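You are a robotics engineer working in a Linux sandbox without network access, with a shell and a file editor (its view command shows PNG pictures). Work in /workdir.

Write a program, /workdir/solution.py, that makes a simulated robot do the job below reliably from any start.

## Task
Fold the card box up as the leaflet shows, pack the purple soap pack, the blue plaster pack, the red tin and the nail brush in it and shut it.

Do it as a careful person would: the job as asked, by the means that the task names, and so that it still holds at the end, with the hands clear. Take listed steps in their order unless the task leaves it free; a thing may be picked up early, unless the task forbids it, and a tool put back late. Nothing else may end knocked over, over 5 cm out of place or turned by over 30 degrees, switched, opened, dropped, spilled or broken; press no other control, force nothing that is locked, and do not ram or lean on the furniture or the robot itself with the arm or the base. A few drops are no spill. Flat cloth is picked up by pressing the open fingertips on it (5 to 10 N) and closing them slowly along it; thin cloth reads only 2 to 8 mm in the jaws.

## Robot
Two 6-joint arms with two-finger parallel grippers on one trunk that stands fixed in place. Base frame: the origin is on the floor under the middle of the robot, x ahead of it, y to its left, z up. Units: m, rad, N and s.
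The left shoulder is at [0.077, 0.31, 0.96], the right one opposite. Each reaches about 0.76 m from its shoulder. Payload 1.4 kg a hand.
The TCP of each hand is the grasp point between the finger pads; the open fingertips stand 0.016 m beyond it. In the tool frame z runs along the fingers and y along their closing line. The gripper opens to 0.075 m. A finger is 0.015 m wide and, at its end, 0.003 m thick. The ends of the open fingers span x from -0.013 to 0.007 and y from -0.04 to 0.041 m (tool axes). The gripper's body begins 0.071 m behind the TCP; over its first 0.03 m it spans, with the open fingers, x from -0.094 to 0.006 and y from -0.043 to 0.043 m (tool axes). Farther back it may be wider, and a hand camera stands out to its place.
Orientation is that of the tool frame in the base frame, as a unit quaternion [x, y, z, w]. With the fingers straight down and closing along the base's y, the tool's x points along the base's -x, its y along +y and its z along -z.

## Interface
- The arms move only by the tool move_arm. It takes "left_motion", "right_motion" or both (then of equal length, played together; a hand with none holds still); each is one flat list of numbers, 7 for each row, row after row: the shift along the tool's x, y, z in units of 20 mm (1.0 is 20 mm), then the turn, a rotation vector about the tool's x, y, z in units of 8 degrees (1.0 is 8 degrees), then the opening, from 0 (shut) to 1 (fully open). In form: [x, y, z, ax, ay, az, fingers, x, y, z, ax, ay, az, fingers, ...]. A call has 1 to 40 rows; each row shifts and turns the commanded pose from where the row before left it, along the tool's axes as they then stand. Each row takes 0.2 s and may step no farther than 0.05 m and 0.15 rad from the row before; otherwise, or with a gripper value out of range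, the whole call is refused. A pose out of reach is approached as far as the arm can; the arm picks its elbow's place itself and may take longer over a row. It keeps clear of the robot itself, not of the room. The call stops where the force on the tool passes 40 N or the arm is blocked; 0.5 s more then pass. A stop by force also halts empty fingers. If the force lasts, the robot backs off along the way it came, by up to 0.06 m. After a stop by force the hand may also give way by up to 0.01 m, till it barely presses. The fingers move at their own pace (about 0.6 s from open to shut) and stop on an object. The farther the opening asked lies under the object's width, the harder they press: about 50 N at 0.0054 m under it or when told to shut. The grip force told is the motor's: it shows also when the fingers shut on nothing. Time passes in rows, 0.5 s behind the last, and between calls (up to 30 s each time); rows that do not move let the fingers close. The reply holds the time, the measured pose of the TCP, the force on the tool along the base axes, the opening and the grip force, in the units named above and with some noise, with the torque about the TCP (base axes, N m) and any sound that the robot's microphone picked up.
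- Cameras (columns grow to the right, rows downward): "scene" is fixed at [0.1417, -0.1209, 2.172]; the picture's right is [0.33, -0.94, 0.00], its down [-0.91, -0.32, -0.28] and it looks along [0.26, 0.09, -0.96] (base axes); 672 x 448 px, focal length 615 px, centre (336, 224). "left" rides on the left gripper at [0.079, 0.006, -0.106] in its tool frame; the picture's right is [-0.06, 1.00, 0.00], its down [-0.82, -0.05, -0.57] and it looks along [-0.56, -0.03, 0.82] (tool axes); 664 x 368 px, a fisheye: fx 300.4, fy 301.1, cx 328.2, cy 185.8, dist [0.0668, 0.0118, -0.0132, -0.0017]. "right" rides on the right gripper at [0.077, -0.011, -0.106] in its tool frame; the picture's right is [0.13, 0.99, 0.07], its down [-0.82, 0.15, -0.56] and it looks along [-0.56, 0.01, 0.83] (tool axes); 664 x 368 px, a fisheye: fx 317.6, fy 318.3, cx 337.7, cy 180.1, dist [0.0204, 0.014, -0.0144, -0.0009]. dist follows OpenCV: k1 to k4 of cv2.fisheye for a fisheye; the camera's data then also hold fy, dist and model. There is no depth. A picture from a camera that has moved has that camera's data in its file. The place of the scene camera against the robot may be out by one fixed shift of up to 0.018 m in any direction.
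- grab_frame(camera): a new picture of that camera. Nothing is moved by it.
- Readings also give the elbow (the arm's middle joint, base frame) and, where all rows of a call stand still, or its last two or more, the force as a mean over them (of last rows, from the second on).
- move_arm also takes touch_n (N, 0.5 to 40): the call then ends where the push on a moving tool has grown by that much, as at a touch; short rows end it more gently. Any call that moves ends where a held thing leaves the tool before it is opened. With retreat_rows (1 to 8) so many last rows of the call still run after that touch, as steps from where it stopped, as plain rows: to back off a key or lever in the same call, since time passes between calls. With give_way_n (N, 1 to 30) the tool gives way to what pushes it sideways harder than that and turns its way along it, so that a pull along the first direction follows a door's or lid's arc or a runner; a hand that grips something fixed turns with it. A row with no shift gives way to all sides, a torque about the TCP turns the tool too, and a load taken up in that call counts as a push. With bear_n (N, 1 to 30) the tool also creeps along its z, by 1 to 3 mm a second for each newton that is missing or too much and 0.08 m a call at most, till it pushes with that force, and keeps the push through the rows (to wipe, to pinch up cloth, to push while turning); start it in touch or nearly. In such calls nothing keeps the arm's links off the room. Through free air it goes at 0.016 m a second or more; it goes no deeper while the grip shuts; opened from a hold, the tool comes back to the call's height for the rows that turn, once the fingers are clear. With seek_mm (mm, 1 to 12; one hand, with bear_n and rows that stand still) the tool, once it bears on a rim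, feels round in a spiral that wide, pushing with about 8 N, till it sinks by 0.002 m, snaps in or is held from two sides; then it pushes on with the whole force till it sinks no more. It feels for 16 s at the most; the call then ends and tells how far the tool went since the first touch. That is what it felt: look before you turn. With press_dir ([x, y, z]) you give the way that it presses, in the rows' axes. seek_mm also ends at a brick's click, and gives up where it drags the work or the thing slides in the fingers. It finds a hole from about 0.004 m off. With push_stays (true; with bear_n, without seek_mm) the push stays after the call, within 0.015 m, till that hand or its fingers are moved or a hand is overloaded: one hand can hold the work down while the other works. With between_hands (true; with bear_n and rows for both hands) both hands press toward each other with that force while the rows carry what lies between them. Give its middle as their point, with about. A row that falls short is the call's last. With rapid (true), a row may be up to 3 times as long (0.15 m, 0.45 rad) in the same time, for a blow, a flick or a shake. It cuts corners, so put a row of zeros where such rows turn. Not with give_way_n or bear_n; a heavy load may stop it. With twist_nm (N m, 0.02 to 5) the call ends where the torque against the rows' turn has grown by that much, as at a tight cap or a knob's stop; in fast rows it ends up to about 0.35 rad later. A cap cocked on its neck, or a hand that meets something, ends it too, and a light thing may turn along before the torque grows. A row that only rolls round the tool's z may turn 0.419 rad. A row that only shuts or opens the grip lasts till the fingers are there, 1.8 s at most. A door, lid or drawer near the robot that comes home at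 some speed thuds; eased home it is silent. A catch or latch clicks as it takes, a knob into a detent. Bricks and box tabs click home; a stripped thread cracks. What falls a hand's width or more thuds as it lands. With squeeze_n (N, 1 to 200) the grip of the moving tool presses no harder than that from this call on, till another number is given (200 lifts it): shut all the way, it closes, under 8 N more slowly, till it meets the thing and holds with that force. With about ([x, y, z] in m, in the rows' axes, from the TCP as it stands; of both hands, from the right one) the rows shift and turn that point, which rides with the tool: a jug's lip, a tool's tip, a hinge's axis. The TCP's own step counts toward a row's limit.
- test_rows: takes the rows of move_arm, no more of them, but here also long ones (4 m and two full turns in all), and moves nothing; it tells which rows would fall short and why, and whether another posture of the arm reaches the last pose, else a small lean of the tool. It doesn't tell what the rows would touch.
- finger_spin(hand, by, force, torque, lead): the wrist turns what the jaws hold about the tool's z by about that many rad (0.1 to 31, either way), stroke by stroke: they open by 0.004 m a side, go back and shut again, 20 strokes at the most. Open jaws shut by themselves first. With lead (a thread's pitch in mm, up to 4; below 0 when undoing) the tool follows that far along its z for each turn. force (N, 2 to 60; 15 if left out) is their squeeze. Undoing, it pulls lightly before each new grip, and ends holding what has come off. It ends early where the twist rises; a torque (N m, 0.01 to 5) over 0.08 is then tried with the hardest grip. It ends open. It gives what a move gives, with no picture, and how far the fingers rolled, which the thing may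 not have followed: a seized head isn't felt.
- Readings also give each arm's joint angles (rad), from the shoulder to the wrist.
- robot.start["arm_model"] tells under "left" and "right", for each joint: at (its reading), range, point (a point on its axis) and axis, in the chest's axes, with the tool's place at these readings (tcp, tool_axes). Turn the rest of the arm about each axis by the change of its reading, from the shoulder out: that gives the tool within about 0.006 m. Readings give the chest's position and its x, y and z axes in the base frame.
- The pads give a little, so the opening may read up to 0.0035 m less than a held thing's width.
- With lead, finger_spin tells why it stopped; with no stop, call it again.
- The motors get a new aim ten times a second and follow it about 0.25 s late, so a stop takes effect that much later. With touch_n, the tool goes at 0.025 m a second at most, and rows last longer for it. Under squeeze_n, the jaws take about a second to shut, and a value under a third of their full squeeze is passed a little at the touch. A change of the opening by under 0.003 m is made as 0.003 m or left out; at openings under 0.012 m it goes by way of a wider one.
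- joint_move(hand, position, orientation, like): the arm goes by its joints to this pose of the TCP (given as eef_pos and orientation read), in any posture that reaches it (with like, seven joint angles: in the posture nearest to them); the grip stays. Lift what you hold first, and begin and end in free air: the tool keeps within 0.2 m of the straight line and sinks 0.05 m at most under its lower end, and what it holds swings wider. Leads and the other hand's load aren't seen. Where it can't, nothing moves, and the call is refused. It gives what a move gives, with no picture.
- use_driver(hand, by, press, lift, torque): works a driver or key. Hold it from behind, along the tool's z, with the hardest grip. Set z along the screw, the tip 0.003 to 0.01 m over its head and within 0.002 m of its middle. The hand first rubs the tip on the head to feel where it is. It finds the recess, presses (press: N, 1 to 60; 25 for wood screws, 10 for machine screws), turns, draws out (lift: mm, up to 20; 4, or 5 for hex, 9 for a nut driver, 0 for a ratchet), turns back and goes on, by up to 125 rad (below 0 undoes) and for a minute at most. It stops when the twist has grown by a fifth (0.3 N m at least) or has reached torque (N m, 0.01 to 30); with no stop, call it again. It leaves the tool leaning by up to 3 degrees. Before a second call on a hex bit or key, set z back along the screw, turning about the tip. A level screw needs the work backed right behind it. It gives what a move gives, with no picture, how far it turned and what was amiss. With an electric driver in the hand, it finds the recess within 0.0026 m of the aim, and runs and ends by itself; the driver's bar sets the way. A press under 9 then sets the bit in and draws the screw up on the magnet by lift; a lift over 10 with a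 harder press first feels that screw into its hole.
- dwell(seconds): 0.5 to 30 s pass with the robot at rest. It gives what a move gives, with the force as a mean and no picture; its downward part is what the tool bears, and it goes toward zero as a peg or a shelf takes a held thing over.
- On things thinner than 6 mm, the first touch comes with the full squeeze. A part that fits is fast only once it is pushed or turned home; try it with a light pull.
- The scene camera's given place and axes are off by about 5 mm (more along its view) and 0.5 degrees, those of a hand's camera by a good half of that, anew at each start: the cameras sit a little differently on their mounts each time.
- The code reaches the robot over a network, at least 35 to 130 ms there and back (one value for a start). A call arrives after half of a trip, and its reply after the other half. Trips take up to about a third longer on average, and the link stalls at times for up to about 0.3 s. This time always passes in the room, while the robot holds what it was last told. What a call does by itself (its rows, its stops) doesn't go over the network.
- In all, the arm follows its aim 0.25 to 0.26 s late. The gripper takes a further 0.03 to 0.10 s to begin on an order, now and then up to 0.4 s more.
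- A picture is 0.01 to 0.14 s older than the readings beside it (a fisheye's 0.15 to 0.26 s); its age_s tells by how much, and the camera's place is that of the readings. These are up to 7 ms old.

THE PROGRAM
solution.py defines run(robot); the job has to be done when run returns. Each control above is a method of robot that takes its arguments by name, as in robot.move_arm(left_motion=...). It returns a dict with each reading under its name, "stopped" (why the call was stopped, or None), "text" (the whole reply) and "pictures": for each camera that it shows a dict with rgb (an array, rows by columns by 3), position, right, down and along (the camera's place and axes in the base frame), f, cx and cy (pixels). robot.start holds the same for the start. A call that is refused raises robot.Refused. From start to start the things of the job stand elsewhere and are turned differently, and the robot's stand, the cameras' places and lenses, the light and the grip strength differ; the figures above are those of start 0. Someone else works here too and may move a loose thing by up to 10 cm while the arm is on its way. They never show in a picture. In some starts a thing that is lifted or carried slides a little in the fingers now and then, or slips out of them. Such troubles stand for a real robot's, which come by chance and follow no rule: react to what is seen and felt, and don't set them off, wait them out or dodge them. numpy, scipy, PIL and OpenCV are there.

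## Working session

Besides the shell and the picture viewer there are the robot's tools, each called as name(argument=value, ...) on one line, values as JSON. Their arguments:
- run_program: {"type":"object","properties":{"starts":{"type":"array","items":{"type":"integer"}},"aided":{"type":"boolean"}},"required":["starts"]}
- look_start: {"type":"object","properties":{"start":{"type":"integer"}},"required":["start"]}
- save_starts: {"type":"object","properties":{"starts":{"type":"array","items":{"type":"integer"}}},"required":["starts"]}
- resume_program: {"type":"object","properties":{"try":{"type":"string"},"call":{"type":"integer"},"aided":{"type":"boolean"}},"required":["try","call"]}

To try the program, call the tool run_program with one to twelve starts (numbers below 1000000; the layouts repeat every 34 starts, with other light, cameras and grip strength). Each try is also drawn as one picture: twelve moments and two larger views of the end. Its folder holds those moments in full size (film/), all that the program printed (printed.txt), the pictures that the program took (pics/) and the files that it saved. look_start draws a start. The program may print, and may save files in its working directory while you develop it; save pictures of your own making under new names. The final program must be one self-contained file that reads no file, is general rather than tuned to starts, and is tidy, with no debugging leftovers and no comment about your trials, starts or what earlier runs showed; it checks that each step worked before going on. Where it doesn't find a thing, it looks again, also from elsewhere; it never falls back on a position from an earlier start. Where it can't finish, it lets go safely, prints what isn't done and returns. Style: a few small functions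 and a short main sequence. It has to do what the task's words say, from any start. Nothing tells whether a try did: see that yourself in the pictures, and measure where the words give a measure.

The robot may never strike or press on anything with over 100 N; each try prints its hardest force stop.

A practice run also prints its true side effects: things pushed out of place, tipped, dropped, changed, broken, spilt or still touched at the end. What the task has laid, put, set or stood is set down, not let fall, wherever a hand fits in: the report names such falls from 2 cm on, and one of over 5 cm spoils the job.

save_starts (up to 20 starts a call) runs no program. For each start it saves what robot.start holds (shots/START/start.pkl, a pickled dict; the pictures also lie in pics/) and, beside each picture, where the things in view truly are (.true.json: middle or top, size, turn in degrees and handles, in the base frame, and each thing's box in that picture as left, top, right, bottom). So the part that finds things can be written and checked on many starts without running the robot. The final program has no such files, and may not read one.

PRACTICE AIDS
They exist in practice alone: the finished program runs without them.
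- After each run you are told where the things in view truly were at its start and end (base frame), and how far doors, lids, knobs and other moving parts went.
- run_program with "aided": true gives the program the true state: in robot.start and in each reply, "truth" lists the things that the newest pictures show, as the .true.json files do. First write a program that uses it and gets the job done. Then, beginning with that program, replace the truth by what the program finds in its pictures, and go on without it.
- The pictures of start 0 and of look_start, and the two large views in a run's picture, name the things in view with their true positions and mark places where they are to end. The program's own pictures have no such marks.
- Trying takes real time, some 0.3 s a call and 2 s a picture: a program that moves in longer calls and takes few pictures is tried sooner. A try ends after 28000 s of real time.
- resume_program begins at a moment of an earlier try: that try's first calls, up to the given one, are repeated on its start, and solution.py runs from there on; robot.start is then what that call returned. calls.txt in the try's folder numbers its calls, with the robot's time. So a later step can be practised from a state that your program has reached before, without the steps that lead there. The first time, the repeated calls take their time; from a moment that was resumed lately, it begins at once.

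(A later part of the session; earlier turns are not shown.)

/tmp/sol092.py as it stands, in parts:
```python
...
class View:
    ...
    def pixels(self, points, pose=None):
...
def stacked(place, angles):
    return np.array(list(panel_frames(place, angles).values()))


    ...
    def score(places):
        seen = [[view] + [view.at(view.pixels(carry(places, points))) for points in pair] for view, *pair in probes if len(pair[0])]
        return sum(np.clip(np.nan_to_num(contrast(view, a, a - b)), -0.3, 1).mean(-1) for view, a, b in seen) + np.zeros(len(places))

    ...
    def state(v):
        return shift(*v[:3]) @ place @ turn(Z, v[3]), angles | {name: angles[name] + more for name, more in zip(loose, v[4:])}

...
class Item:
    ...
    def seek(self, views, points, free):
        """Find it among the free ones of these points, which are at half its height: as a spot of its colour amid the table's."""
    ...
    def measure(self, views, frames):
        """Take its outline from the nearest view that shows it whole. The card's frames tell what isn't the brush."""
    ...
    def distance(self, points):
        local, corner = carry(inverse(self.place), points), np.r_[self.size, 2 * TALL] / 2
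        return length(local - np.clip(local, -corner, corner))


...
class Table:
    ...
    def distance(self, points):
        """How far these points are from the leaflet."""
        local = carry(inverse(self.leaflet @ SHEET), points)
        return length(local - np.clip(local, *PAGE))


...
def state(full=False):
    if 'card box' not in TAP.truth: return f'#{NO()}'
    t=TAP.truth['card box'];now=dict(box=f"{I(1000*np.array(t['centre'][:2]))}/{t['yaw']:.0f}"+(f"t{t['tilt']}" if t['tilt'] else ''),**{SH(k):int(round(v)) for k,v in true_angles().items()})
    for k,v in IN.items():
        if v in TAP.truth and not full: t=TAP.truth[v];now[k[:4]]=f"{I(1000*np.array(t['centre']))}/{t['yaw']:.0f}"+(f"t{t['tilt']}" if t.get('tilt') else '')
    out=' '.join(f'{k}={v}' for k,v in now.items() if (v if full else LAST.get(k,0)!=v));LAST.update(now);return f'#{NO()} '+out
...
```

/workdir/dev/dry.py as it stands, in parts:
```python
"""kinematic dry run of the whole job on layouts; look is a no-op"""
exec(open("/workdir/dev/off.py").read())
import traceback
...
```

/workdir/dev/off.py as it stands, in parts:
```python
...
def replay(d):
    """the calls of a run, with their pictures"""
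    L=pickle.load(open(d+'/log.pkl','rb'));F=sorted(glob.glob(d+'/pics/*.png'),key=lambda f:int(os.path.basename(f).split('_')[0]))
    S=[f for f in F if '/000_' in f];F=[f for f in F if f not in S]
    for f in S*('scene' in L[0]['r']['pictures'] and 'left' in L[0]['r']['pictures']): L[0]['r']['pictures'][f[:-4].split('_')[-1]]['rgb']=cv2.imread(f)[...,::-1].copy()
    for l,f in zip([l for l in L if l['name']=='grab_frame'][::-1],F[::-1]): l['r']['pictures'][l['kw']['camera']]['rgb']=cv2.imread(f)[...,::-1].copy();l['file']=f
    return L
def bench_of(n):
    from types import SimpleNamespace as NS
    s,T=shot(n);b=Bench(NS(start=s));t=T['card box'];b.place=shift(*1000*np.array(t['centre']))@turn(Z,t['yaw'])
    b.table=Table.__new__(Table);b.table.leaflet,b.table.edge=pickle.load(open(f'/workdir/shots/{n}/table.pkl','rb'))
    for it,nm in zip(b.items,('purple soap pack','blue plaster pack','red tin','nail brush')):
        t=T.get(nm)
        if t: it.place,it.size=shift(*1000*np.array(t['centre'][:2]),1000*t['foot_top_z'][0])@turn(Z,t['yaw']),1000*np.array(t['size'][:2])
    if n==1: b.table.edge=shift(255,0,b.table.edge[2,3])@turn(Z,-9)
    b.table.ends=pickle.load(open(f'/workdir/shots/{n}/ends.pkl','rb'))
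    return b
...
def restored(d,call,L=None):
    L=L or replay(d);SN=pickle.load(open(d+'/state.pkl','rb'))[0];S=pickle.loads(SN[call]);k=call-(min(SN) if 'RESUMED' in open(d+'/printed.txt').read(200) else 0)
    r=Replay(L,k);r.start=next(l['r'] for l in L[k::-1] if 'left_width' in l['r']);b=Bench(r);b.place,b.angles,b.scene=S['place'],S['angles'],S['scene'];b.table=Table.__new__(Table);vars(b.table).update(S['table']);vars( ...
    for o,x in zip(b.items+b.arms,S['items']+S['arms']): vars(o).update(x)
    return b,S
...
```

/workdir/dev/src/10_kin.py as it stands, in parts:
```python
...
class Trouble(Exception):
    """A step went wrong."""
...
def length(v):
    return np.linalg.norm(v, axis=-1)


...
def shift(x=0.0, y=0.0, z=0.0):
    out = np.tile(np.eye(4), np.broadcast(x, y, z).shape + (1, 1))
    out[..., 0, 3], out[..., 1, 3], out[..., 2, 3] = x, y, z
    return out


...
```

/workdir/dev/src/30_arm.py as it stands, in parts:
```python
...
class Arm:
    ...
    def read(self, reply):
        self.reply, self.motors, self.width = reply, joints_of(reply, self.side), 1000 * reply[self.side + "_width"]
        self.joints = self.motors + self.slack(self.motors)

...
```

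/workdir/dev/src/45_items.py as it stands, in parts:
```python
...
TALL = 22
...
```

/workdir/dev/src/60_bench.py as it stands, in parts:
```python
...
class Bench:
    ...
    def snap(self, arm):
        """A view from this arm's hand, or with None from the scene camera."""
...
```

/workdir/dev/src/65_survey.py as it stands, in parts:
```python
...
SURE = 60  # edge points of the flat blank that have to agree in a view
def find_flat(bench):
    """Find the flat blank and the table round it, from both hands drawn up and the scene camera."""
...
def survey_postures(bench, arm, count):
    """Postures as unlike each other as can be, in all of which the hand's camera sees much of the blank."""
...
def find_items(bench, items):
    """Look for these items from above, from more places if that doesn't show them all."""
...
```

View /workdir/v/m.png

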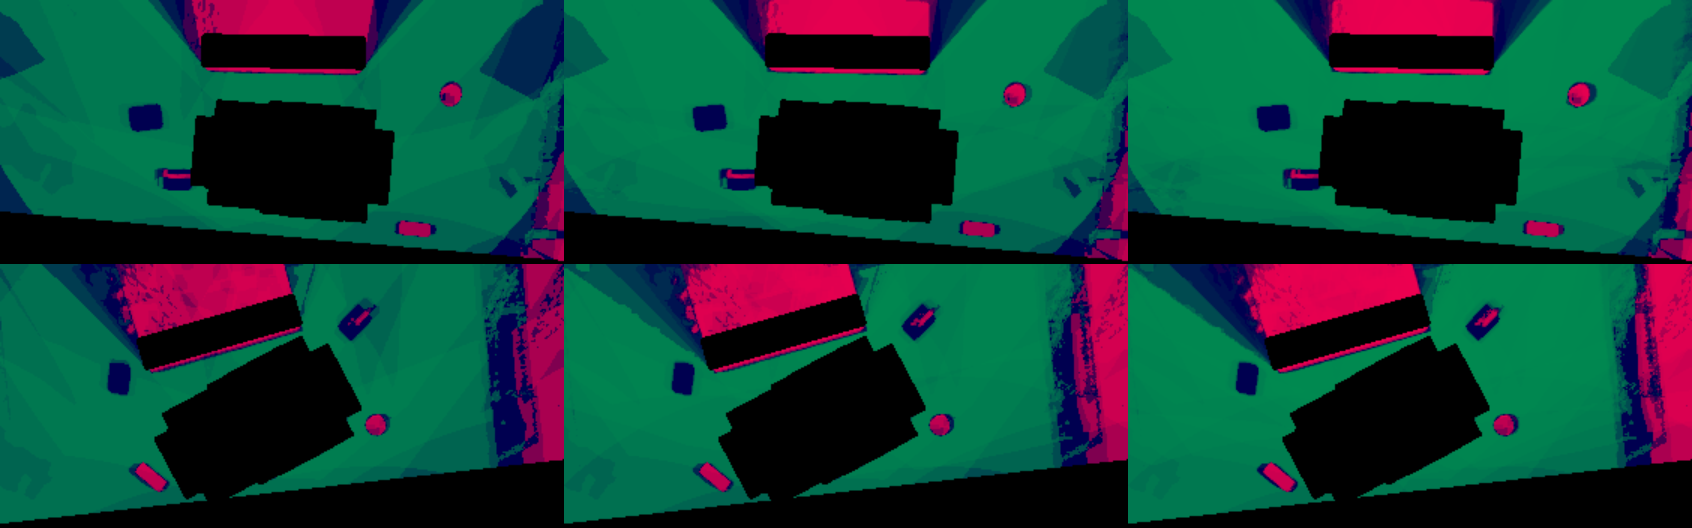

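```bash
cd /workdir/dev; cat src/75_pack.py src/79_main.py
```

```text
# ---------------------------------------------------------------- packing

SLOTS = {"nail brush": (-33, 50, 0), "tin": (50, 42, 0), "plaster pack": (32, -27, 0), "soap pack": (-44, -18, 90)}  # x, y and turn in the box
GENTLE = 8  # N of squeeze
HANDY = 490  # how far from a shoulder a thing can be taken from straight above
REMOTE = 620  # and how far with the hand leaning back a little
APART = 45  # mm that a thing has to lie off the blank


def remoteness(points):
    """How far these points are from the nearer shoulder."""
    return np.min([length((points - shoulder(side))[..., :2]) for side in SIDE], axis=0)


def plan_carry(bench, item, goals, place, askew, room=3):
    """A plan, for the blank at this place, to bring an item to the first of these goals that can be reached with this room; or None.
    The jaws may come askew by some angles, since they turn the item as they shut."""
    others = [other for other in bench.items if other is not item]
    tops = np.concatenate([card_points(bench.frames())] + [carry(inverse(place), other.top()) for other in others])
    turns = [(yaw, 0) for yaw in range(0, 360, 20)] if item.name == "tin" else list(product((0, 180), askew))
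    yaw, off, lean, sway = np.array([(*how, lean, sway) for how, lean, sway in product(turns, (-45, *range(-50, 51, 10), 45), (-8, 0, 8))]).T
    holds = shift(z=7 + 30 * abs(sin(sway))) @ turn(X, sway) @ shift(z=6) @ turn(-Y, lean) @ shift(z=-6) @ DOWN
    picks = inverse(place) @ item.place @ turn(Z, yaw + off) @ holds
    fingers = carry(place @ picks, np.outer((0.5, -0.5), item.wide * Y))
    cramped = np.maximum(12 - np.min([other.distance(fingers) for other in others], axis=(0, 2)), 0)
    score = np.array([bench.rate(arm, picks[:, None], [{}], place) for arm in bench.arms])
    order = np.argsort(abs(lean) / 10 + abs(sway) / 3 + abs(off) / 3 + 2 * cramped - score, axis=None)
    for a, k in zip(*np.unravel_index(order[score.flat[order] > room], score.shape)):
        arm, drops = bench.arms[a], goals @ holds[k]
        for drop in drops[bench.rate(arm, drops[:, None], [{}], place) > 2 * room][:8]:
            line = between(picks[k], drop, 9)
            near = length(tops[:, None, :2] - line[:, :2, 3]) < 50 + length((line[1] - line[0])[:2, 3])
            flight = shift(z=(tops[:, 2:] * near).max(0) + 26) @ line
            way = np.array([shift(z=TALL + 5) @ picks[k], picks[k], *flight, drop, shift(z=65) @ drop, picks[k] @ shift(z=-95)])
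            if bench.rate(arm, way[None], [{}], place)[0] > room:
                return Plan(AMPLE, arm, inverse(holds[k]), way, None)
    return None


def set_down(bench, item, goals, askew=(0,)):
    """Pick an item up, after a close look at it, and set it down at one of these goals in the blank's frame."""
    for looked in (False, True):
        plan = plan_carry(bench, item, goals, bench.place, askew) or plan_carry(bench, item, goals, bench.place, askew, 0)
        if not plan:
            raise Trouble(f"no hand can carry the {item.name}")
        arm = plan.arm
        bench.park(arm.other)
        bench.travel(arm, bench.place @ plan.way[-1], item.wide)
        if not looked:
            bench.look(arm)
            if not item.measure(bench.views[:1], stacked(bench.place, bench.angles)):
                item.place = None
                raise Trouble(f"the {item.name} isn't where it was")
    hover, pick, *flight, drop, away, _ = bench.place @ plan.way
    arm.move(step(hover, item.wide), pace=15)
    arm.move(step(pick, item.wide), pace=10)
    arm.grip(0, GENTLE)
    item.place = None
    for path, pace, slack in (([step(tip, 0) for tip in flight], 20, 12), ([step(drop, 0, -Z)], 8, item.size[1] - 8)):
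        if abs(arm.width - item.size[1]) > slack:
            raise Trouble(f"the {item.name} is not in the hand")
        arm.move(*path, pace=pace)
    item.place = drop @ plan.option
    arm.grip(arm.width + 9)
    arm.move(step(away, arm.jaw), pace=14)


def free_places(bench, item, places):
    """Where this item could lie, well away from the blank in these places; the easiest come first."""
    spots = carry(bench.table.edge, ground((250, 0, 0), (250, 560), 20)).reshape(-1, 3)
    gaps = np.min([card_distance(spots, bench.frames(place=place)) for place in (*places, bench.home())], axis=0)
    far = remoteness(spots)
    room = [gaps - APART + 10, bench.table.margin(spots), bench.table.distance(spots) - 40, spots[:, 0] - PLATE[0] - 40, REMOTE + 25 - far]
    free = np.min(room + [other.distance(spots) - 20 for other in bench.items if other is not item], axis=0) > 55
    order = np.argsort(length(spots - item.place[:3, 3]) / 5 - np.minimum(gaps, 180) + far * (far > HANDY))
    return (shift(*spots[order[free[order]]][::2].T)[:, None] @ turn(Z, range(0, 360, 30))).reshape(-1, 4, 4)


def rake(bench, item):
    """Lay the shut fingers over the far edge of an item that lies too far off to be gripped, and draw it nearer."""
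    middle = item.place[:3, 3]
    arm = min(bench.arms, key=lambda arm: length(middle - shoulder(arm.side)))
    out = unit((middle - shoulder(arm.side)) * (1, 1, 0))
    edge = next(k for k in range(99) if item.distance(middle + k * out) > 1)
    draw = next((k for k in range(30, 100) if bench.table.margin(middle - k * out) < 80), 100)

    def tips(beyond, lean, roll):
        first, last = (arm.stance(middle + (edge + beyond - k * draw) * out + 12 * Z, lean - 10 * k, 0, roll) for k in (0, 1))
        return [shift(z=25) @ first, first, last, shift(*10 * out + 50 * Z) @ last, shift(z=40) @ first @ shift(z=-50)]

    plan = bench.choose(product((20, 5, -10), range(30, 66, 5), (-110, -90, 90, 110)), lambda *option: inverse(bench.place) @ tips(*option), [{}],
                        lambda beyond, lean, roll: lean / 5 - beyond, [arm], False)
    bench.begin(plan, 0)
    hover, first, last, away, _ = tips(*plan.option)
    loose = [other for other in bench.items if not other.packed and length(other.place[:3, 3] - middle) < 200]
    item.place = None
    arm.move(step(hover, 0), step(first, 0, -Z), step(last, 0, -Z - out), step(away, 0), pace=8)
    bench.end(plan)
    find_items(bench, loose)


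def set_aside(bench, item, places):
    """Put an item where it is easy to take, well away from the blank in these places."""
    goals, askew = free_places(bench, item, places), range(-36, 37, 12)
    for _ in range(3):
        if remoteness(item.place[:3, 3]) < HANDY or plan_carry(bench, item, inverse(bench.place) @ goals, bench.place, askew):
            break
        rake(bench, item)
    set_down(bench, item, inverse(bench.place) @ goals, askew)


def clear_table(bench, places):
    """Set aside what lies too near to the blank in these places, or so far off that the box would bar the way to it; if there is room."""
    for item in bench.items:
        gap = min(card_distance(item.top(), bench.frames(place=place)).min() for place in places)
        if not item.packed and (gap < APART or remoteness(item.place[:3, 3]) > REMOTE) and len(free_places(bench, item, places)):
            set_aside(bench, item, places)


def slots(item):
    x, y, yaw = SLOTS[item.name]
    return shift(x, y, HALF) @ turn(Z, yaw + np.arange(0, 360, 30 if item.name == "tin" else 180))


def pack(bench, item):
    """Put an item into the box. What lies far off is fetched nearer first, and the box is slid to where all of it can be put in."""
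    loose = [other for other in bench.items if not other.packed]

    def suits(place):
        return AMPLE * all(plan_carry(bench, other, slots(other), place, (0,)) for other in loose)

    stand_level(bench)
    for other in loose:
        if remoteness(other.place[:3, 3]) > HANDY and not plan_carry(bench, other, slots(other), bench.place, (0,)):
            set_aside(bench, other, [bench.place])
    if not suits(bench.place):
        slide(bench, bench.better_place(suits))
    set_down(bench, item, slots(item))
    item.packed = True


# ---------------------------------------------------------------- the job


def until(bench, done, task, stroke, *args):
    """Do a stroke till it is seen to have worked; after trouble, take the hands away and look at everything again."""
    for _ in range(7):
        if done():
            return
        try:
            lost = [item for item in bench.items if item.place is None]
            if lost:
                find_items(bench, lost)
            clear_table(bench, [bench.place])
            stroke(bench, *args)
        except (Trouble, bench.robot.Refused) as trouble:
            print(f"{task}: {trouble}")
            bench.withdraw()
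            bench.look(bench.arms[0], *(name for name in HINGE if bench.angles[name] or name in args))
    if not done():
        raise Trouble(f"could not {task}")


def fold(bench, stroke, name, least, *args):
    until(bench, lambda: bench.angles[name] >= least, f"fold {name}", stroke, name, *args)


def fold_tray(bench):
    near, far = sorted(SIDES, key=lambda name: (bench.place @ CREASE[name])[0, 3])
    fold(bench, raise_side, far, 66)
    fold(bench, tip_over, near, 38)
    for side in (near, far):
        fold(bench, flatten, side, 79, 148)
    for ear in EARS:
        fold(bench, fold_ear, ear, 79 + 3 * ear[2], 140 + 5 * ear[2])
    for side in (near, far):
        fold(bench, flatten, side, 74, 102)
    fold(bench, tip_over, "front", 33)
    fold(bench, curl, "rim", 40)
    until(bench, lambda: bench.latched, "lock the front wall", lock_front, "inner")


def fold_lid(bench):
    fold(bench, tip_over, "back", 30)
    for wing in WINGS:
        fold(bench, twist, wing, 42, 120)
    fold(bench, twist, "flap", 48, 122)
    for wing in WINGS:
        fold(bench, flatten, wing, 86, 160)


def shut(bench):
    if length((bench.place - bench.home())[:3, 3]) > 130:
        slide(bench, bench.better_place(lambda place: AMPLE))
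    swing_lid(bench)
    tuck_flap(bench)


def run(robot):
    bench, left = Bench(robot), "folded, packed or shut"
    try:
        survey(bench)
        fold_tray(bench)
        fold_lid(bench)
        left = "packed or shut"
        for item in bench.items:
            until(bench, lambda: item.packed, f"pack the {item.name}", pack, item)
        left = "shut"
        until(bench, lambda: bench.angles["back"] + bench.angles["lid"] > 160, "tuck the lid in", shut)
        until(bench, lambda: bench.angles["back"] + bench.angles["lid"] > 174, "press the lid down", press_lid)
    except (Trouble, robot.Refused) as trouble:
        bench.withdraw()
        print(f"The box is not {left}: {trouble}")
```

```bash
cd /workdir/dev; cat src/70_handle.py; cat rep.py; cat b.py
```

```text
# ---------------------------------------------------------------- handling the blank


def astride(name, along, slant, flip):
    """Poses with the jaws across a crease: inner fingertip at (u, z) from it, that wide open, tilted inward."""
    style = turn(X, slant) @ turn(Z, -90 * flip) @ DOWN
    return lambda u, z, width, tilt: CREASE[name] @ shift(u, along, z) @ turn(-Y, tilt) @ shift(width / 2) @ style


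def meet_edge(bench, arm, name, pose, flip, u, width, tilt):
    """Slide the outer fingertip in along the table, to a little short of u from the crease, where it meets the panel's edge and nudges the blank."""
    out = (bench.place @ CREASE[name])[:3, 0]

    def at(back, up, force):
        return step(bench.place @ pose(u + back, up - HALF, -width, tilt), width, force, flip * width / 2)

    arm.move(at(14, 14, 0 * Z))
    arm.move(at(14, 0, 0 * Z), at(14, 0, -3.5 * Z), pace=5)
    arm.insist(-Z, 1.5, 3)
    bench.place = shift(z=arm.lag[2]) @ bench.place
    arm.move(at(12, 0, -0.7 * Z), at(-6, 0, -0.7 * (Z + out)), pace=5)
    arm.insist(-out)
    gone = (carry(arm.pose, flip * width / 2 * Y) - carry(bench.place @ CREASE[name], u * X)) @ out
    bench.place = shift(*gone * out) @ bench.place


def shove(bench, place):
    """Slide the flat blank between two fingertips, one at each end."""
    course, plans = between(np.eye(4), inverse(bench.place) @ place), {}
    for name, arm in (("flap", bench.lid_arm()), ("inner", bench.lid_arm().other)):

        def way(along, slant, flip, tilt):
            pose = astride(name, along, slant, flip)
            return [*(course @ pose(DEPTH[name], -HALF, -50, tilt)), pose(DEPTH[name] + 14, 70, -50, tilt)]

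        options = product((-60, 0, 60) if name == "flap" else (-80, 0, 80), range(-45, 46, 15), (1, -1), (-8, -20))
        plans[name] = bench.choose(options, way, [{}] * 6, lambda along, slant, flip, tilt: abs(along) / 25 + abs(slant) / 15 - tilt / 4, [arm], False)
    for plan in plans.values():
        bench.approach(plan.arm, plan.way[-1], 50)
    for name, (_, arm, (along, slant, flip, tilt), _, _) in plans.items():
        meet_edge(bench, arm, name, astride(name, along, slant, flip), flip, DEPTH[name], 50, tilt)
    paths, places = {}, between(bench.place, shift(z=(bench.place - place)[2, 3]) @ place)
    for name, plan in plans.items():
        tips = places @ inverse(bench.place) @ plan.arm.target
        ahead = unit((tips[-1] - tips[0])[:3, 3])
        paths[plan.arm] = [step(tip, 50, ahead - 1.5 * (Z + (at @ CREASE[name])[:3, 0]), 25 * plan.option[2]) for tip, at in zip(tips, places)]
    together(paths, pace=6)
    bench.place = place
    for name, plan in plans.items():
        plan.arm.move(*(step(shift(*10 * (place @ CREASE[name])[:3, 0] + up * Z) @ plan.arm.target, 50) for up in (2, 70)), pace=10)
    bench.end(plans["flap"])


def clasp(radius, along, slant, flip):
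    """The hand's pose, in a panel's frame, when it grips that panel by its faces."""
    return shift(radius, along) @ turn(Y, 90) @ turn(X, slant) @ turn(Z, -90 * flip) @ DOWN


def clears_ears(grip):
    """Whether fingers that grip a side like this fit between its ears."""
    outline = carry(grip, [(x, 0, -h) for h in range(0, 61, 5) for x in (6, -5 - 0.9 * h)])
    return abs(outline[outline[:, 0] < 55, 1]).max() < 68


class Grasp:
    """A hand that takes one of these panels by its faces, to lead it through the states course(most) for the first of mosts in reach.
    The jaws come turned as for the first state, and fold the panel that far as they shut. If pinned, the other hand holds the blank before that."""

    def __init__(self, bench, names, bite, alongs, course, mosts=(0,), may_slide=True, pinned=False, **needs):
        self.bench, self.bite, depth = bench, bite, DEPTH[names[0]]

        def ahead(name):
            return self.states[0].get(name, bench.angles[name]) - bench.angles[name]

        def entry(name):
            return shift(depth - bite / 2 / cos(ahead(name))) @ turn(-Y, ahead(name)) @ shift(bite / 2 - depth)

        def way(name, *style):
            tips = np.array([frames[0][name] @ entry(name)] + [later[name] for later in frames[1:]]) @ clasp(depth - bite, *style)
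            return [*tips, *(tips[[-1, 0]] @ shift(z=-bite - 25))]

        def fits(name, along, slant, flip):
            eared = any(PARENT[ear] == name and bench.angles[ear] > 45 for ear in EARS)
            return slant * flip <= 50 - ahead(name) / 3 and (not eared or clears_ears(clasp(depth - bite, along, slant, flip)))

        for self.most in mosts:
            self.states = course(self.most)
            frames = [bench.frames(state) for state in [{}] + self.states]
            options = [o for o in product(names, alongs, range(-80, 81, 10), (1, -1)) if fits(*o)]
            with suppress(*[Trouble] * (self.most != mosts[-1])):
                self.plan = bench.choose(options, way, [{}] + self.states, lambda name, along, slant, flip: abs(slant) / 15 + abs(along) / 50,
                                         may_slide=may_slide and self.most == mosts[-1], late=not pinned, **needs)
                break
        self.arm, self.name, self.grip = self.plan.arm, self.plan.option[0], clasp(depth - bite, *self.plan.option[1:])
        jaw = 36 + bite * sin(ahead(self.name)) / cos(ahead(self.name))
        bench.begin(self.plan if pinned else self.plan._replace(pin=None), jaw)
        bench.take(self.arm, bench.frames(place=bench.place)[self.name] @ entry(self.name) @ self.grip, jaw)

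    def lead(self, states, force=0, at=(0, 0, 0)):
        """Lead the panel through these states, pressing this point of the blank on the table."""
        tips = [self.bench.frames(state, self.bench.place)[self.name] @ self.grip for state in states]
        self.arm.move(*(step(tip, 0, -down * Z, at=carry(self.bench.place, at)) for tip, down in zip(tips, force * np.ones(len(tips)))), pace=7)

    def unpin(self, state):
        """Take the other hand away while the blank is held in this state."""
        angles, self.bench.angles = self.bench.angles, self.bench.angles | state
        try:
            self.arm.other.lift()
            self.bench.park(self.arm.other)
        finally:
            self.bench.angles, self.plan = angles, self.plan._replace(pin=None)

    def drop(self, *changed):
        self.arm.release(self.bite + 25)
        self.bench.end(self.plan, *changed)


def slide(bench, place):
    """Bring the blank to another place: by a side wall, if one stands."""
    clear_table(bench, between(bench.place, place))
    walls = [name for name in SIDES if bench.angles[name] > 40]
    if not walls:
        return shove(bench, place)
    stand_level(bench)
    moves = between(np.eye(4), inverse(bench.place) @ place, 4)
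    grasp = Grasp(bench, walls, 24, (-40, 0, 40), lambda angle: [dict.fromkeys(walls, angle) | {"tipped": move} for move in moves],
                  (90,) if len(walls) > 1 else (90, 105, 120, 132), may_slide=False)
    grasp.lead(grasp.states)
    bench.place = place
    grasp.drop()


def stand_level(bench):
    """Press the bottom down, if the box has tipped back on its lid."""
    if bench.angles["tilt"]:
        worker = bench.lid_arm()
        pin = bench.find_pin(worker.other, [(0, 0), (30, 0), (-30, 0)], [{"tilt": 0}], bench.place)[1]
        bench.press(worker.other, pin, -3 * Z)
        bench.angles["tilt"] = 0
        bench.end(Plan(0, worker, None, None, pin))
def rep(f,*pairs):
    import glob;f=glob.glob(f'/workdir/dev/src/{f}*.py')[0] if f[0].isdigit() else f'/workdir/dev/{f}';s=open(f).read()
    for a,b in zip(pairs[::2],pairs[1::2]):
        if s.count(a)!=1: print('!!',s.count(a),'x',a[:70])
        s=s.replace(a,b)
    open(f,'w').write(s)
"""build: b.py [run call] [stop=N] [stage=N] [file.py]"""
import sys,glob,pickle,base64
s=''.join(open(f).read() for f in sorted(glob.glob('/workdir/dev/src/[1-7]*.py')));A=sys.argv[1:]
if A!=['final']:
    s+=open('/workdir/dev/aid.py').read();n=[a for a in A if a.isdigit() or '_' in a]
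    if n:
        d=glob.glob(f'/workdir/runs/{n[0]}*')[0];S=pickle.load(open(d+'/state.pkl','rb'))[0]
        s+=f'RESUME=pickle.loads(base64.b64decode({base64.b64encode(S[int(n[1])])!r}))\n';print(d.split('/')[-1],n[1])
    for a in A:
        if a.startswith('stop='): s+=f'STOP={a[5:]}\n'
        if a.startswith('stage='): s+=f'RESUME["stage"]={a[6:]}\n'
        if a.endswith('.py'): s+=open('/workdir/dev/'+a).read()
compile(s,'s','exec');open('/workdir/solution.py','w').write(s)
```

```bash
cd /workdir/dev; cp -r src old/src7; cat > /tmp/ed.py <<'E'
import sys;sys.path.insert(0,'/workdir/dev'); from rep import rep
rep('45','''    def seek(self, views, points, free):
        """Find it among the free ones of these points, which are at half its height: as a spot of its colour amid the table's."""''',
'''    def seek(self, views, frames, points, free):
        """Find it among the free ones of these points, which are at half its height: as a spot of its colour and size amid the table's."""''',
'''        self.place = shift(*points.reshape(-1, 3)[np.argmax(score)] - TALL / 2 * Z)
        return score.max() > 0.15
''','''        for _ in range(3):
            spot = points.reshape(-1, 3)[np.argmax(score)]
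            self.place = shift(*spot - TALL / 2 * Z)
            if score.max() > 0.15 and self.measure(views, frames):
                return True
            score[length(points - spot) < 45] = 0
        self.place = None
        return False
''')
rep('65','''    views = [bench.snap(None)]
''','''    views = [bench.snap(None)]
    for item in items:
        item.place = None

    def vacant():
        return np.all([free] + [item.distance(points) > 1 for item in bench.items if item.place is not None and not item.packed], axis=0)

''',
'''if not (item.seek(views, points, free) and item.measure(views, stacked(bench.place, bench.angles)))]''',
'''if not item.seek(views, stacked(bench.place, bench.angles), points, vacant())]''',
'''    for item in items:
        item.place = None
    raise Trouble(f"the {items''','''    raise Trouble(f"the {items''',
'def calibrate(bench, arm):','def calibrate(bench, arm, postures):',
'how the flat blank looks in many postures','how the flat blank looks in so many postures',
'survey_postures(bench, arm, 12)','survey_postures(bench, arm, postures)',
'''        if count > SURE:
            shots''','''        if count > SURE / 2:
            shots''',
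'''    for _ in range(3):
        find_flat(bench)''','''    for postures in (12, 16, 20):
        find_flat(bench)''',
'calibrate(bench, arm) for','calibrate(bench, arm, postures) for')
E
./py /tmp/ed.py; cat > /tmp/fi.py <<'E'
exec(open('/workdir/dev/off.py').read())
import re
for d in sys.argv[1:]:
    try:
        txt=open(d+'/printed.txt').read()
        if 'RESUMED' in txt[:200]: continue
        L=replay(d);SN=pickle.load(open(d+'/state.pkl','rb'))[0];b,S=restored(d,min(SN),L)
    except Exception as e: print(d[-12:],'skip',repr(e));continue
    r=b.robot;V=[];k=r.k
    while len(V)<5:
        k+=1;l=L[k]
        if l['name']=='grab_frame':
            r.k=k-1;c=l['kw']['camera'];V.append(b.snap({'scene':None,'left':b.arms[0],'right':b.arms[1]}[c]))
            if c=='scene': T={t['name']:t for t in l['r'].get('truth',[])}
        elif 'left_width' in l['r']:
            for a in b.arms:a.read(l['r'])
    it=iter(V);b.snap=lambda a:next(it);b.travel=b.wait=b.park=lambda *a:None
    try: find_items(b,b.items)
    except BaseException as e: print(repr(e),end='')
    o=[]
    for i,nm in zip(b.items,('purple soap pack','blue plaster pack','red tin','nail brush')):
        o.append('%s %s'%(i.name[:4],'NONE' if i.place is None else '%s %s'%(np.round(i.place[:2,3]-(1000*np.array(T[nm]['centre'][:2]) if nm in T else 0)),np.round(i.size))))
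    print(d[-12:],*o)
E
./py /tmp/fi.py /workdir/runs/09[89]_start* > /tmp/c1.txt 2>&1 & ./py /tmp/fi.py /workdir/runs/0{8[5-9],9[0-7]}_start* >/tmp/c2.txt 2>&1; wait; cat /tmp/c1.txt /tmp/c2.txt | cut -c1-170
```

```text
085_start105 soap [-13.  -0.] [68. 46.] plas [-5. -4.] [83. 54.] tin [-14.  -1.] [50. 48.] nail [-5. -4.] [83. 33.]
085_start107 soap [-2.  0.] [77. 51.] plas [-14.  -3.] [83. 52.] tin [-16.  -4.] [55. 54.] nail [-5.  5.] [76. 34.]
085_start108 soap [-12.   3.] [73. 48.] plas [1. 3.] [76. 51.] tin [ 1. -2.] [49. 47.] nail [-15.   0.] [79. 36.]
085_start111 soap [-7.  7.] [75. 48.] plas [ 4. 10.] [74. 43.] tin [ 2. 10.] [47. 45.] nail [-7.  7.] [87. 39.]
088_start102 skip FileNotFoundError(2, 'No such file or directory')
088_start103 skip FileNotFoundError(2, 'No such file or directory')
088_start104 skip FileNotFoundError(2, 'No such file or directory')
088_start106 skip FileNotFoundError(2, 'No such file or directory')
088_start109 skip FileNotFoundError(2, 'No such file or directory')
088_start110 skip FileNotFoundError(2, 'No such file or directory')
088_start114 skip FileNotFoundError(2, 'No such file or directory')
088_start126 skip FileNotFoundError(2, 'No such file or directory')
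089_start103 soap [ 1. -7.] [76. 47.] plas [-8.  2.] [75. 45.] tin [ 3. -9.] [55. 48.] nail [-8.  2.] [82. 31.]
089_start104 soap [-13.   3.] [70. 44.] plas [-20.   2.] [84. 49.] tin [-17.   4.] [57. 45.] nail [-16.   0.] [86. 35.]
089_start110 soap [7. 2.] [75. 49.] plas [8. 2.] [79. 53.] tin [11. -2.] [49. 46.] nail [7. 5.] [78. 35.]
090_start102 soap [-4.  3.] [72. 49.] plas [12.  6.] [77. 48.] tin [11.  6.] [53. 49.] nail [-5.  3.] [78. 31.]
090_start103 soap [ 1. -4.] [77. 45.] plas [-9.  3.] [75. 45.] tin [ 3. -9.] [54. 49.] nail [-9.  3.] [82. 31.]
090_start104 soap [-13.   2.] [70. 44.] plas [-21.   2.] [83. 50.] tin [-17.   4.] [56. 45.] nail [-15.  -1.] [86. 36.]
090_start109 soap [-11.   7.] [74. 51.] plas [-9. 10.] [71. 43.] tin [-14.   8.] [49. 47.] nail [-11.  10.] [81. 32.]
090_start110 soap [7. 4.] [75. 49.] plas [9. 1.] [80. 53.] tin [11.  1.] [51. 49.] nail [7. 4.] [79. 35.]
090_start126 soap [-2.  5.] [75. 49.] plas [ 4. -1.] [72. 43.] tin [-5.  8.] [50. 50.] nail [-3. -1.] [85. 38.]
091_start102 soap [-4.  2.] [71. 49.] plas [13.  6.] [77. 48.] tin [11.  6.] [51. 51.] nail [-6.  3.] [77. 30.]
091_start109 soap [-11.   7.] [73. 51.] plas [-8. 10.] [74. 43.] tin [-14.   9.] [49. 47.] nail [-9.  9.] [81. 32.]
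091_start112 soap [-3. -1.] [80. 52.] plas [-14.  -4.] [78. 43.] tin [-5. -1.] [53. 52.] nail [-14.  -5.] [94. 37.]
091_start114 soap [ 1. -5.] [80. 51.] plas [ 4. -5.] [74. 46.] tin [-6. -3.] [55. 51.] nail [-6. -4.] [83. 33.]
091_start117 soap [-13.  13.] [75. 49.] plas [-15.  15.] [71. 46.] tin [-6. 12.] [50. 48.] nail [-6. 19.] [87. 34.]
091_start126 soap [-2.  6.] [75. 49.] plas [-4.  3.] [71. 39.] tin [-5.  8.] [50. 49.] nail [-3. -2.] [84. 38.]
092_start102 soap [-5.  3.] [72. 49.] plas [12.  6.] [77. 48.] tin [10.  6.] [52. 50.] nail [-7.  3.] [77. 31.]
StopIteration()092_start112 soap [-2. -1.] [81. 52.] plas [-15.  -4.] [78. 44.] tin [-5. -1.] [54. 52.] nail NONE
092_start113 soap [-3.  1.] [78. 50.] plas [-2.  5.] [78. 51.] tin [10.  3.] [50. 49.] nail [10.  6.] [83. 32.]
092_start115 soap [-6.  3.] [73. 48.] plas [ 7. -1.] [80. 52.] tin [ 6. -8.] [51. 47.] nail [-10.   1.] [82. 36.]
092_start128 soap [ 6. -2.] [68. 45.] plas [-3. -3.] [80. 39.] tin [2. 2.] [47. 44.] nail [-16.  -4.] [92. 35.]
092_start131 soap [ 4. -6.] [73. 47.] plas [12. -4.] [73. 47.] tin [5. 0.] [52. 51.] nail [ 8. -7.] [86. 37.]
093_start102 skip FileNotFoundError(2, 'No such file or directory')
093_start112 skip FileNotFoundError(2, 'No such file or directory')
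094_start113 skip FileNotFoundError(2, 'No such file or directory')
095_start102 soap [-4.  3.] [71. 49.] plas [12.  6.] [77. 48.] tin [11.  6.] [52. 50.] nail [-6.  4.] [78. 32.]
StopIteration()095_start112 soap [-3.  1.] [80. 52.] plas [-15.  -3.] [77. 44.] tin [-5.  0.] [54. 52.] nail NONE
095_start116 soap [17.  3.] [81. 53.] plas [-2.  8.] [83. 52.] tin [19. 10.] [52. 51.] nail [-4.  3.] [81. 35.]
095_start119 skip ValueError('min() iterable argument is empty')
095_start131 soap [ 4. -6.] [73. 47.] plas [12. -5.] [74. 47.] tin [ 5. -0.] [51. 51.] nail [ 8. -7.] [86. 37.]
095_start160 soap [-0. -1.] [75. 49.] plas [ 4. -8.] [76. 50.] tin [-3.  1.] [51. 51.] nail [-0. -6.] [85. 32.]
```

```bash
cd /workdir/dev; cat /tmp/c1.txt | head -5; ls -d /workdir/runs/09[89]_start* | wc -l; ./py /tmp/fi.py /workdir/runs/099_start* 2>&1 | cut -c1-170; cat > /tmp/fi2.py <<'E'
s=open('/tmp/fi.py').read()
s=s.replace("import re","""import re
src=open('/workdir/dev/src/45_items.py').read()
IM=[]
src=src.replace("            if (abs(size -","            if 'nail' in self.name: print(size,eye,self.place[:3,3]);IM.append(cv2.remap(view.lens['rgb'][...,::-1],view.pixels(points).astype(np.float32),None,1));IM.append(np.dstack([mask*255]*3))\\n            if (abs(size -")
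exec(src)""")+"\nsheet(IM,6);print(T['nail brush'])"
exec(s)
E
./py /tmp/fi2.py /workdir/runs/095_start112 /workdir/runs/092_start128
```

```text
12
099_start129 skip ValueError('min() iterable argument is empty')
099_start130 soap [14. -7.] [74. 46.] plas [14. -9.] [83. 49.] tin [ 6. -6.] [47. 47.] nail [6. 1.] [81. 36.]
099_start132 soap [-10. -11.] [77. 48.] plas [-10.  -7.] [74. 49.] tin [ -2. -11.] [49. 49.] nail [ -6. -11.] [86. 32.]
099_start133 soap [-12. -10.] [74. 49.] plas [ 10. -13.] [76. 49.] tin [-12.  -3.] [51. 49.] nail [ 6. -7.] [88. 35.]
099_start134 soap [-22.  -7.] [74. 49.] plas [-16.  -3.] [70. 44.] tin [-25.  -7.] [50. 47.] nail [-15.  -4.] [84. 33.]
099_start135 soap [1. 9.] [79. 51.] plas [-20.   2.] [71. 46.] tin [3. 0.] [50. 49.] nail [-17.  -8.] [82. 34.]
[34.3 25.9] [ 194.3  344.8 1113.7] [630.  290.  745.8]
[94.1 36.4] [ 191.5  232.2 1113.9] [630.  290.  745.8]
[90.7 41.4] [ 106.6 -108.4 1750.4] [630.  290.  745.8]
[100.1  40.7] [ 186.4 -359.9 1121.6] [630.  290.  745.8]
[94.1 36.4] [ 191.5  232.2 1113.9] [594.  262.  745.8]
[16.   8.1] [ 194.3  344.8 1113.7] [594.  262.  745.8]
[90.7 41.4] [ 106.6 -108.4 1750.4] [594.  262.  745.8]
[100.1  40.7] [ 186.4 -359.9 1121.6] [594.  262.  745.8]
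[98.6 60.2] [ 106.6 -108.4 1750.4] [ 838.  -218.   745.8]
[ -6.1 -12.4] [ 185.6 -253.7 1121.7] [ 838.  -218.   745.8]
[170.4  91.3] [ 191.5  232.2 1113.9] [ 838.  -218.   745.8]
[186.3  84.3] [ 194.3  344.8 1113.7] [ 838.  -218.   745.8]
StopIteration()095_start112 soap [-3.  1.] [80. 52.] plas [-15.  -3.] [77. 44.] tin [-5.  0.] [54. 52.] nail NONE
[91.5 35.4] [ 190.5  233.3 1126.3] [418. 282. 748.]
092_start128 soap [ 6. -2.] [68. 45.] plas [-3. -3.] [80. 39.] tin [2. 2.] [47. 44.] nail [-16.  -4.] [92. 35.]
{'name': 'nail brush', 'centre': [0.436, 0.275, 0.75], 'size': [0.086, 0.033, 0.023], 'yaw': 92.0, 'tilt': 0, 'foot_top_z': [0.738, 0.761]}
```

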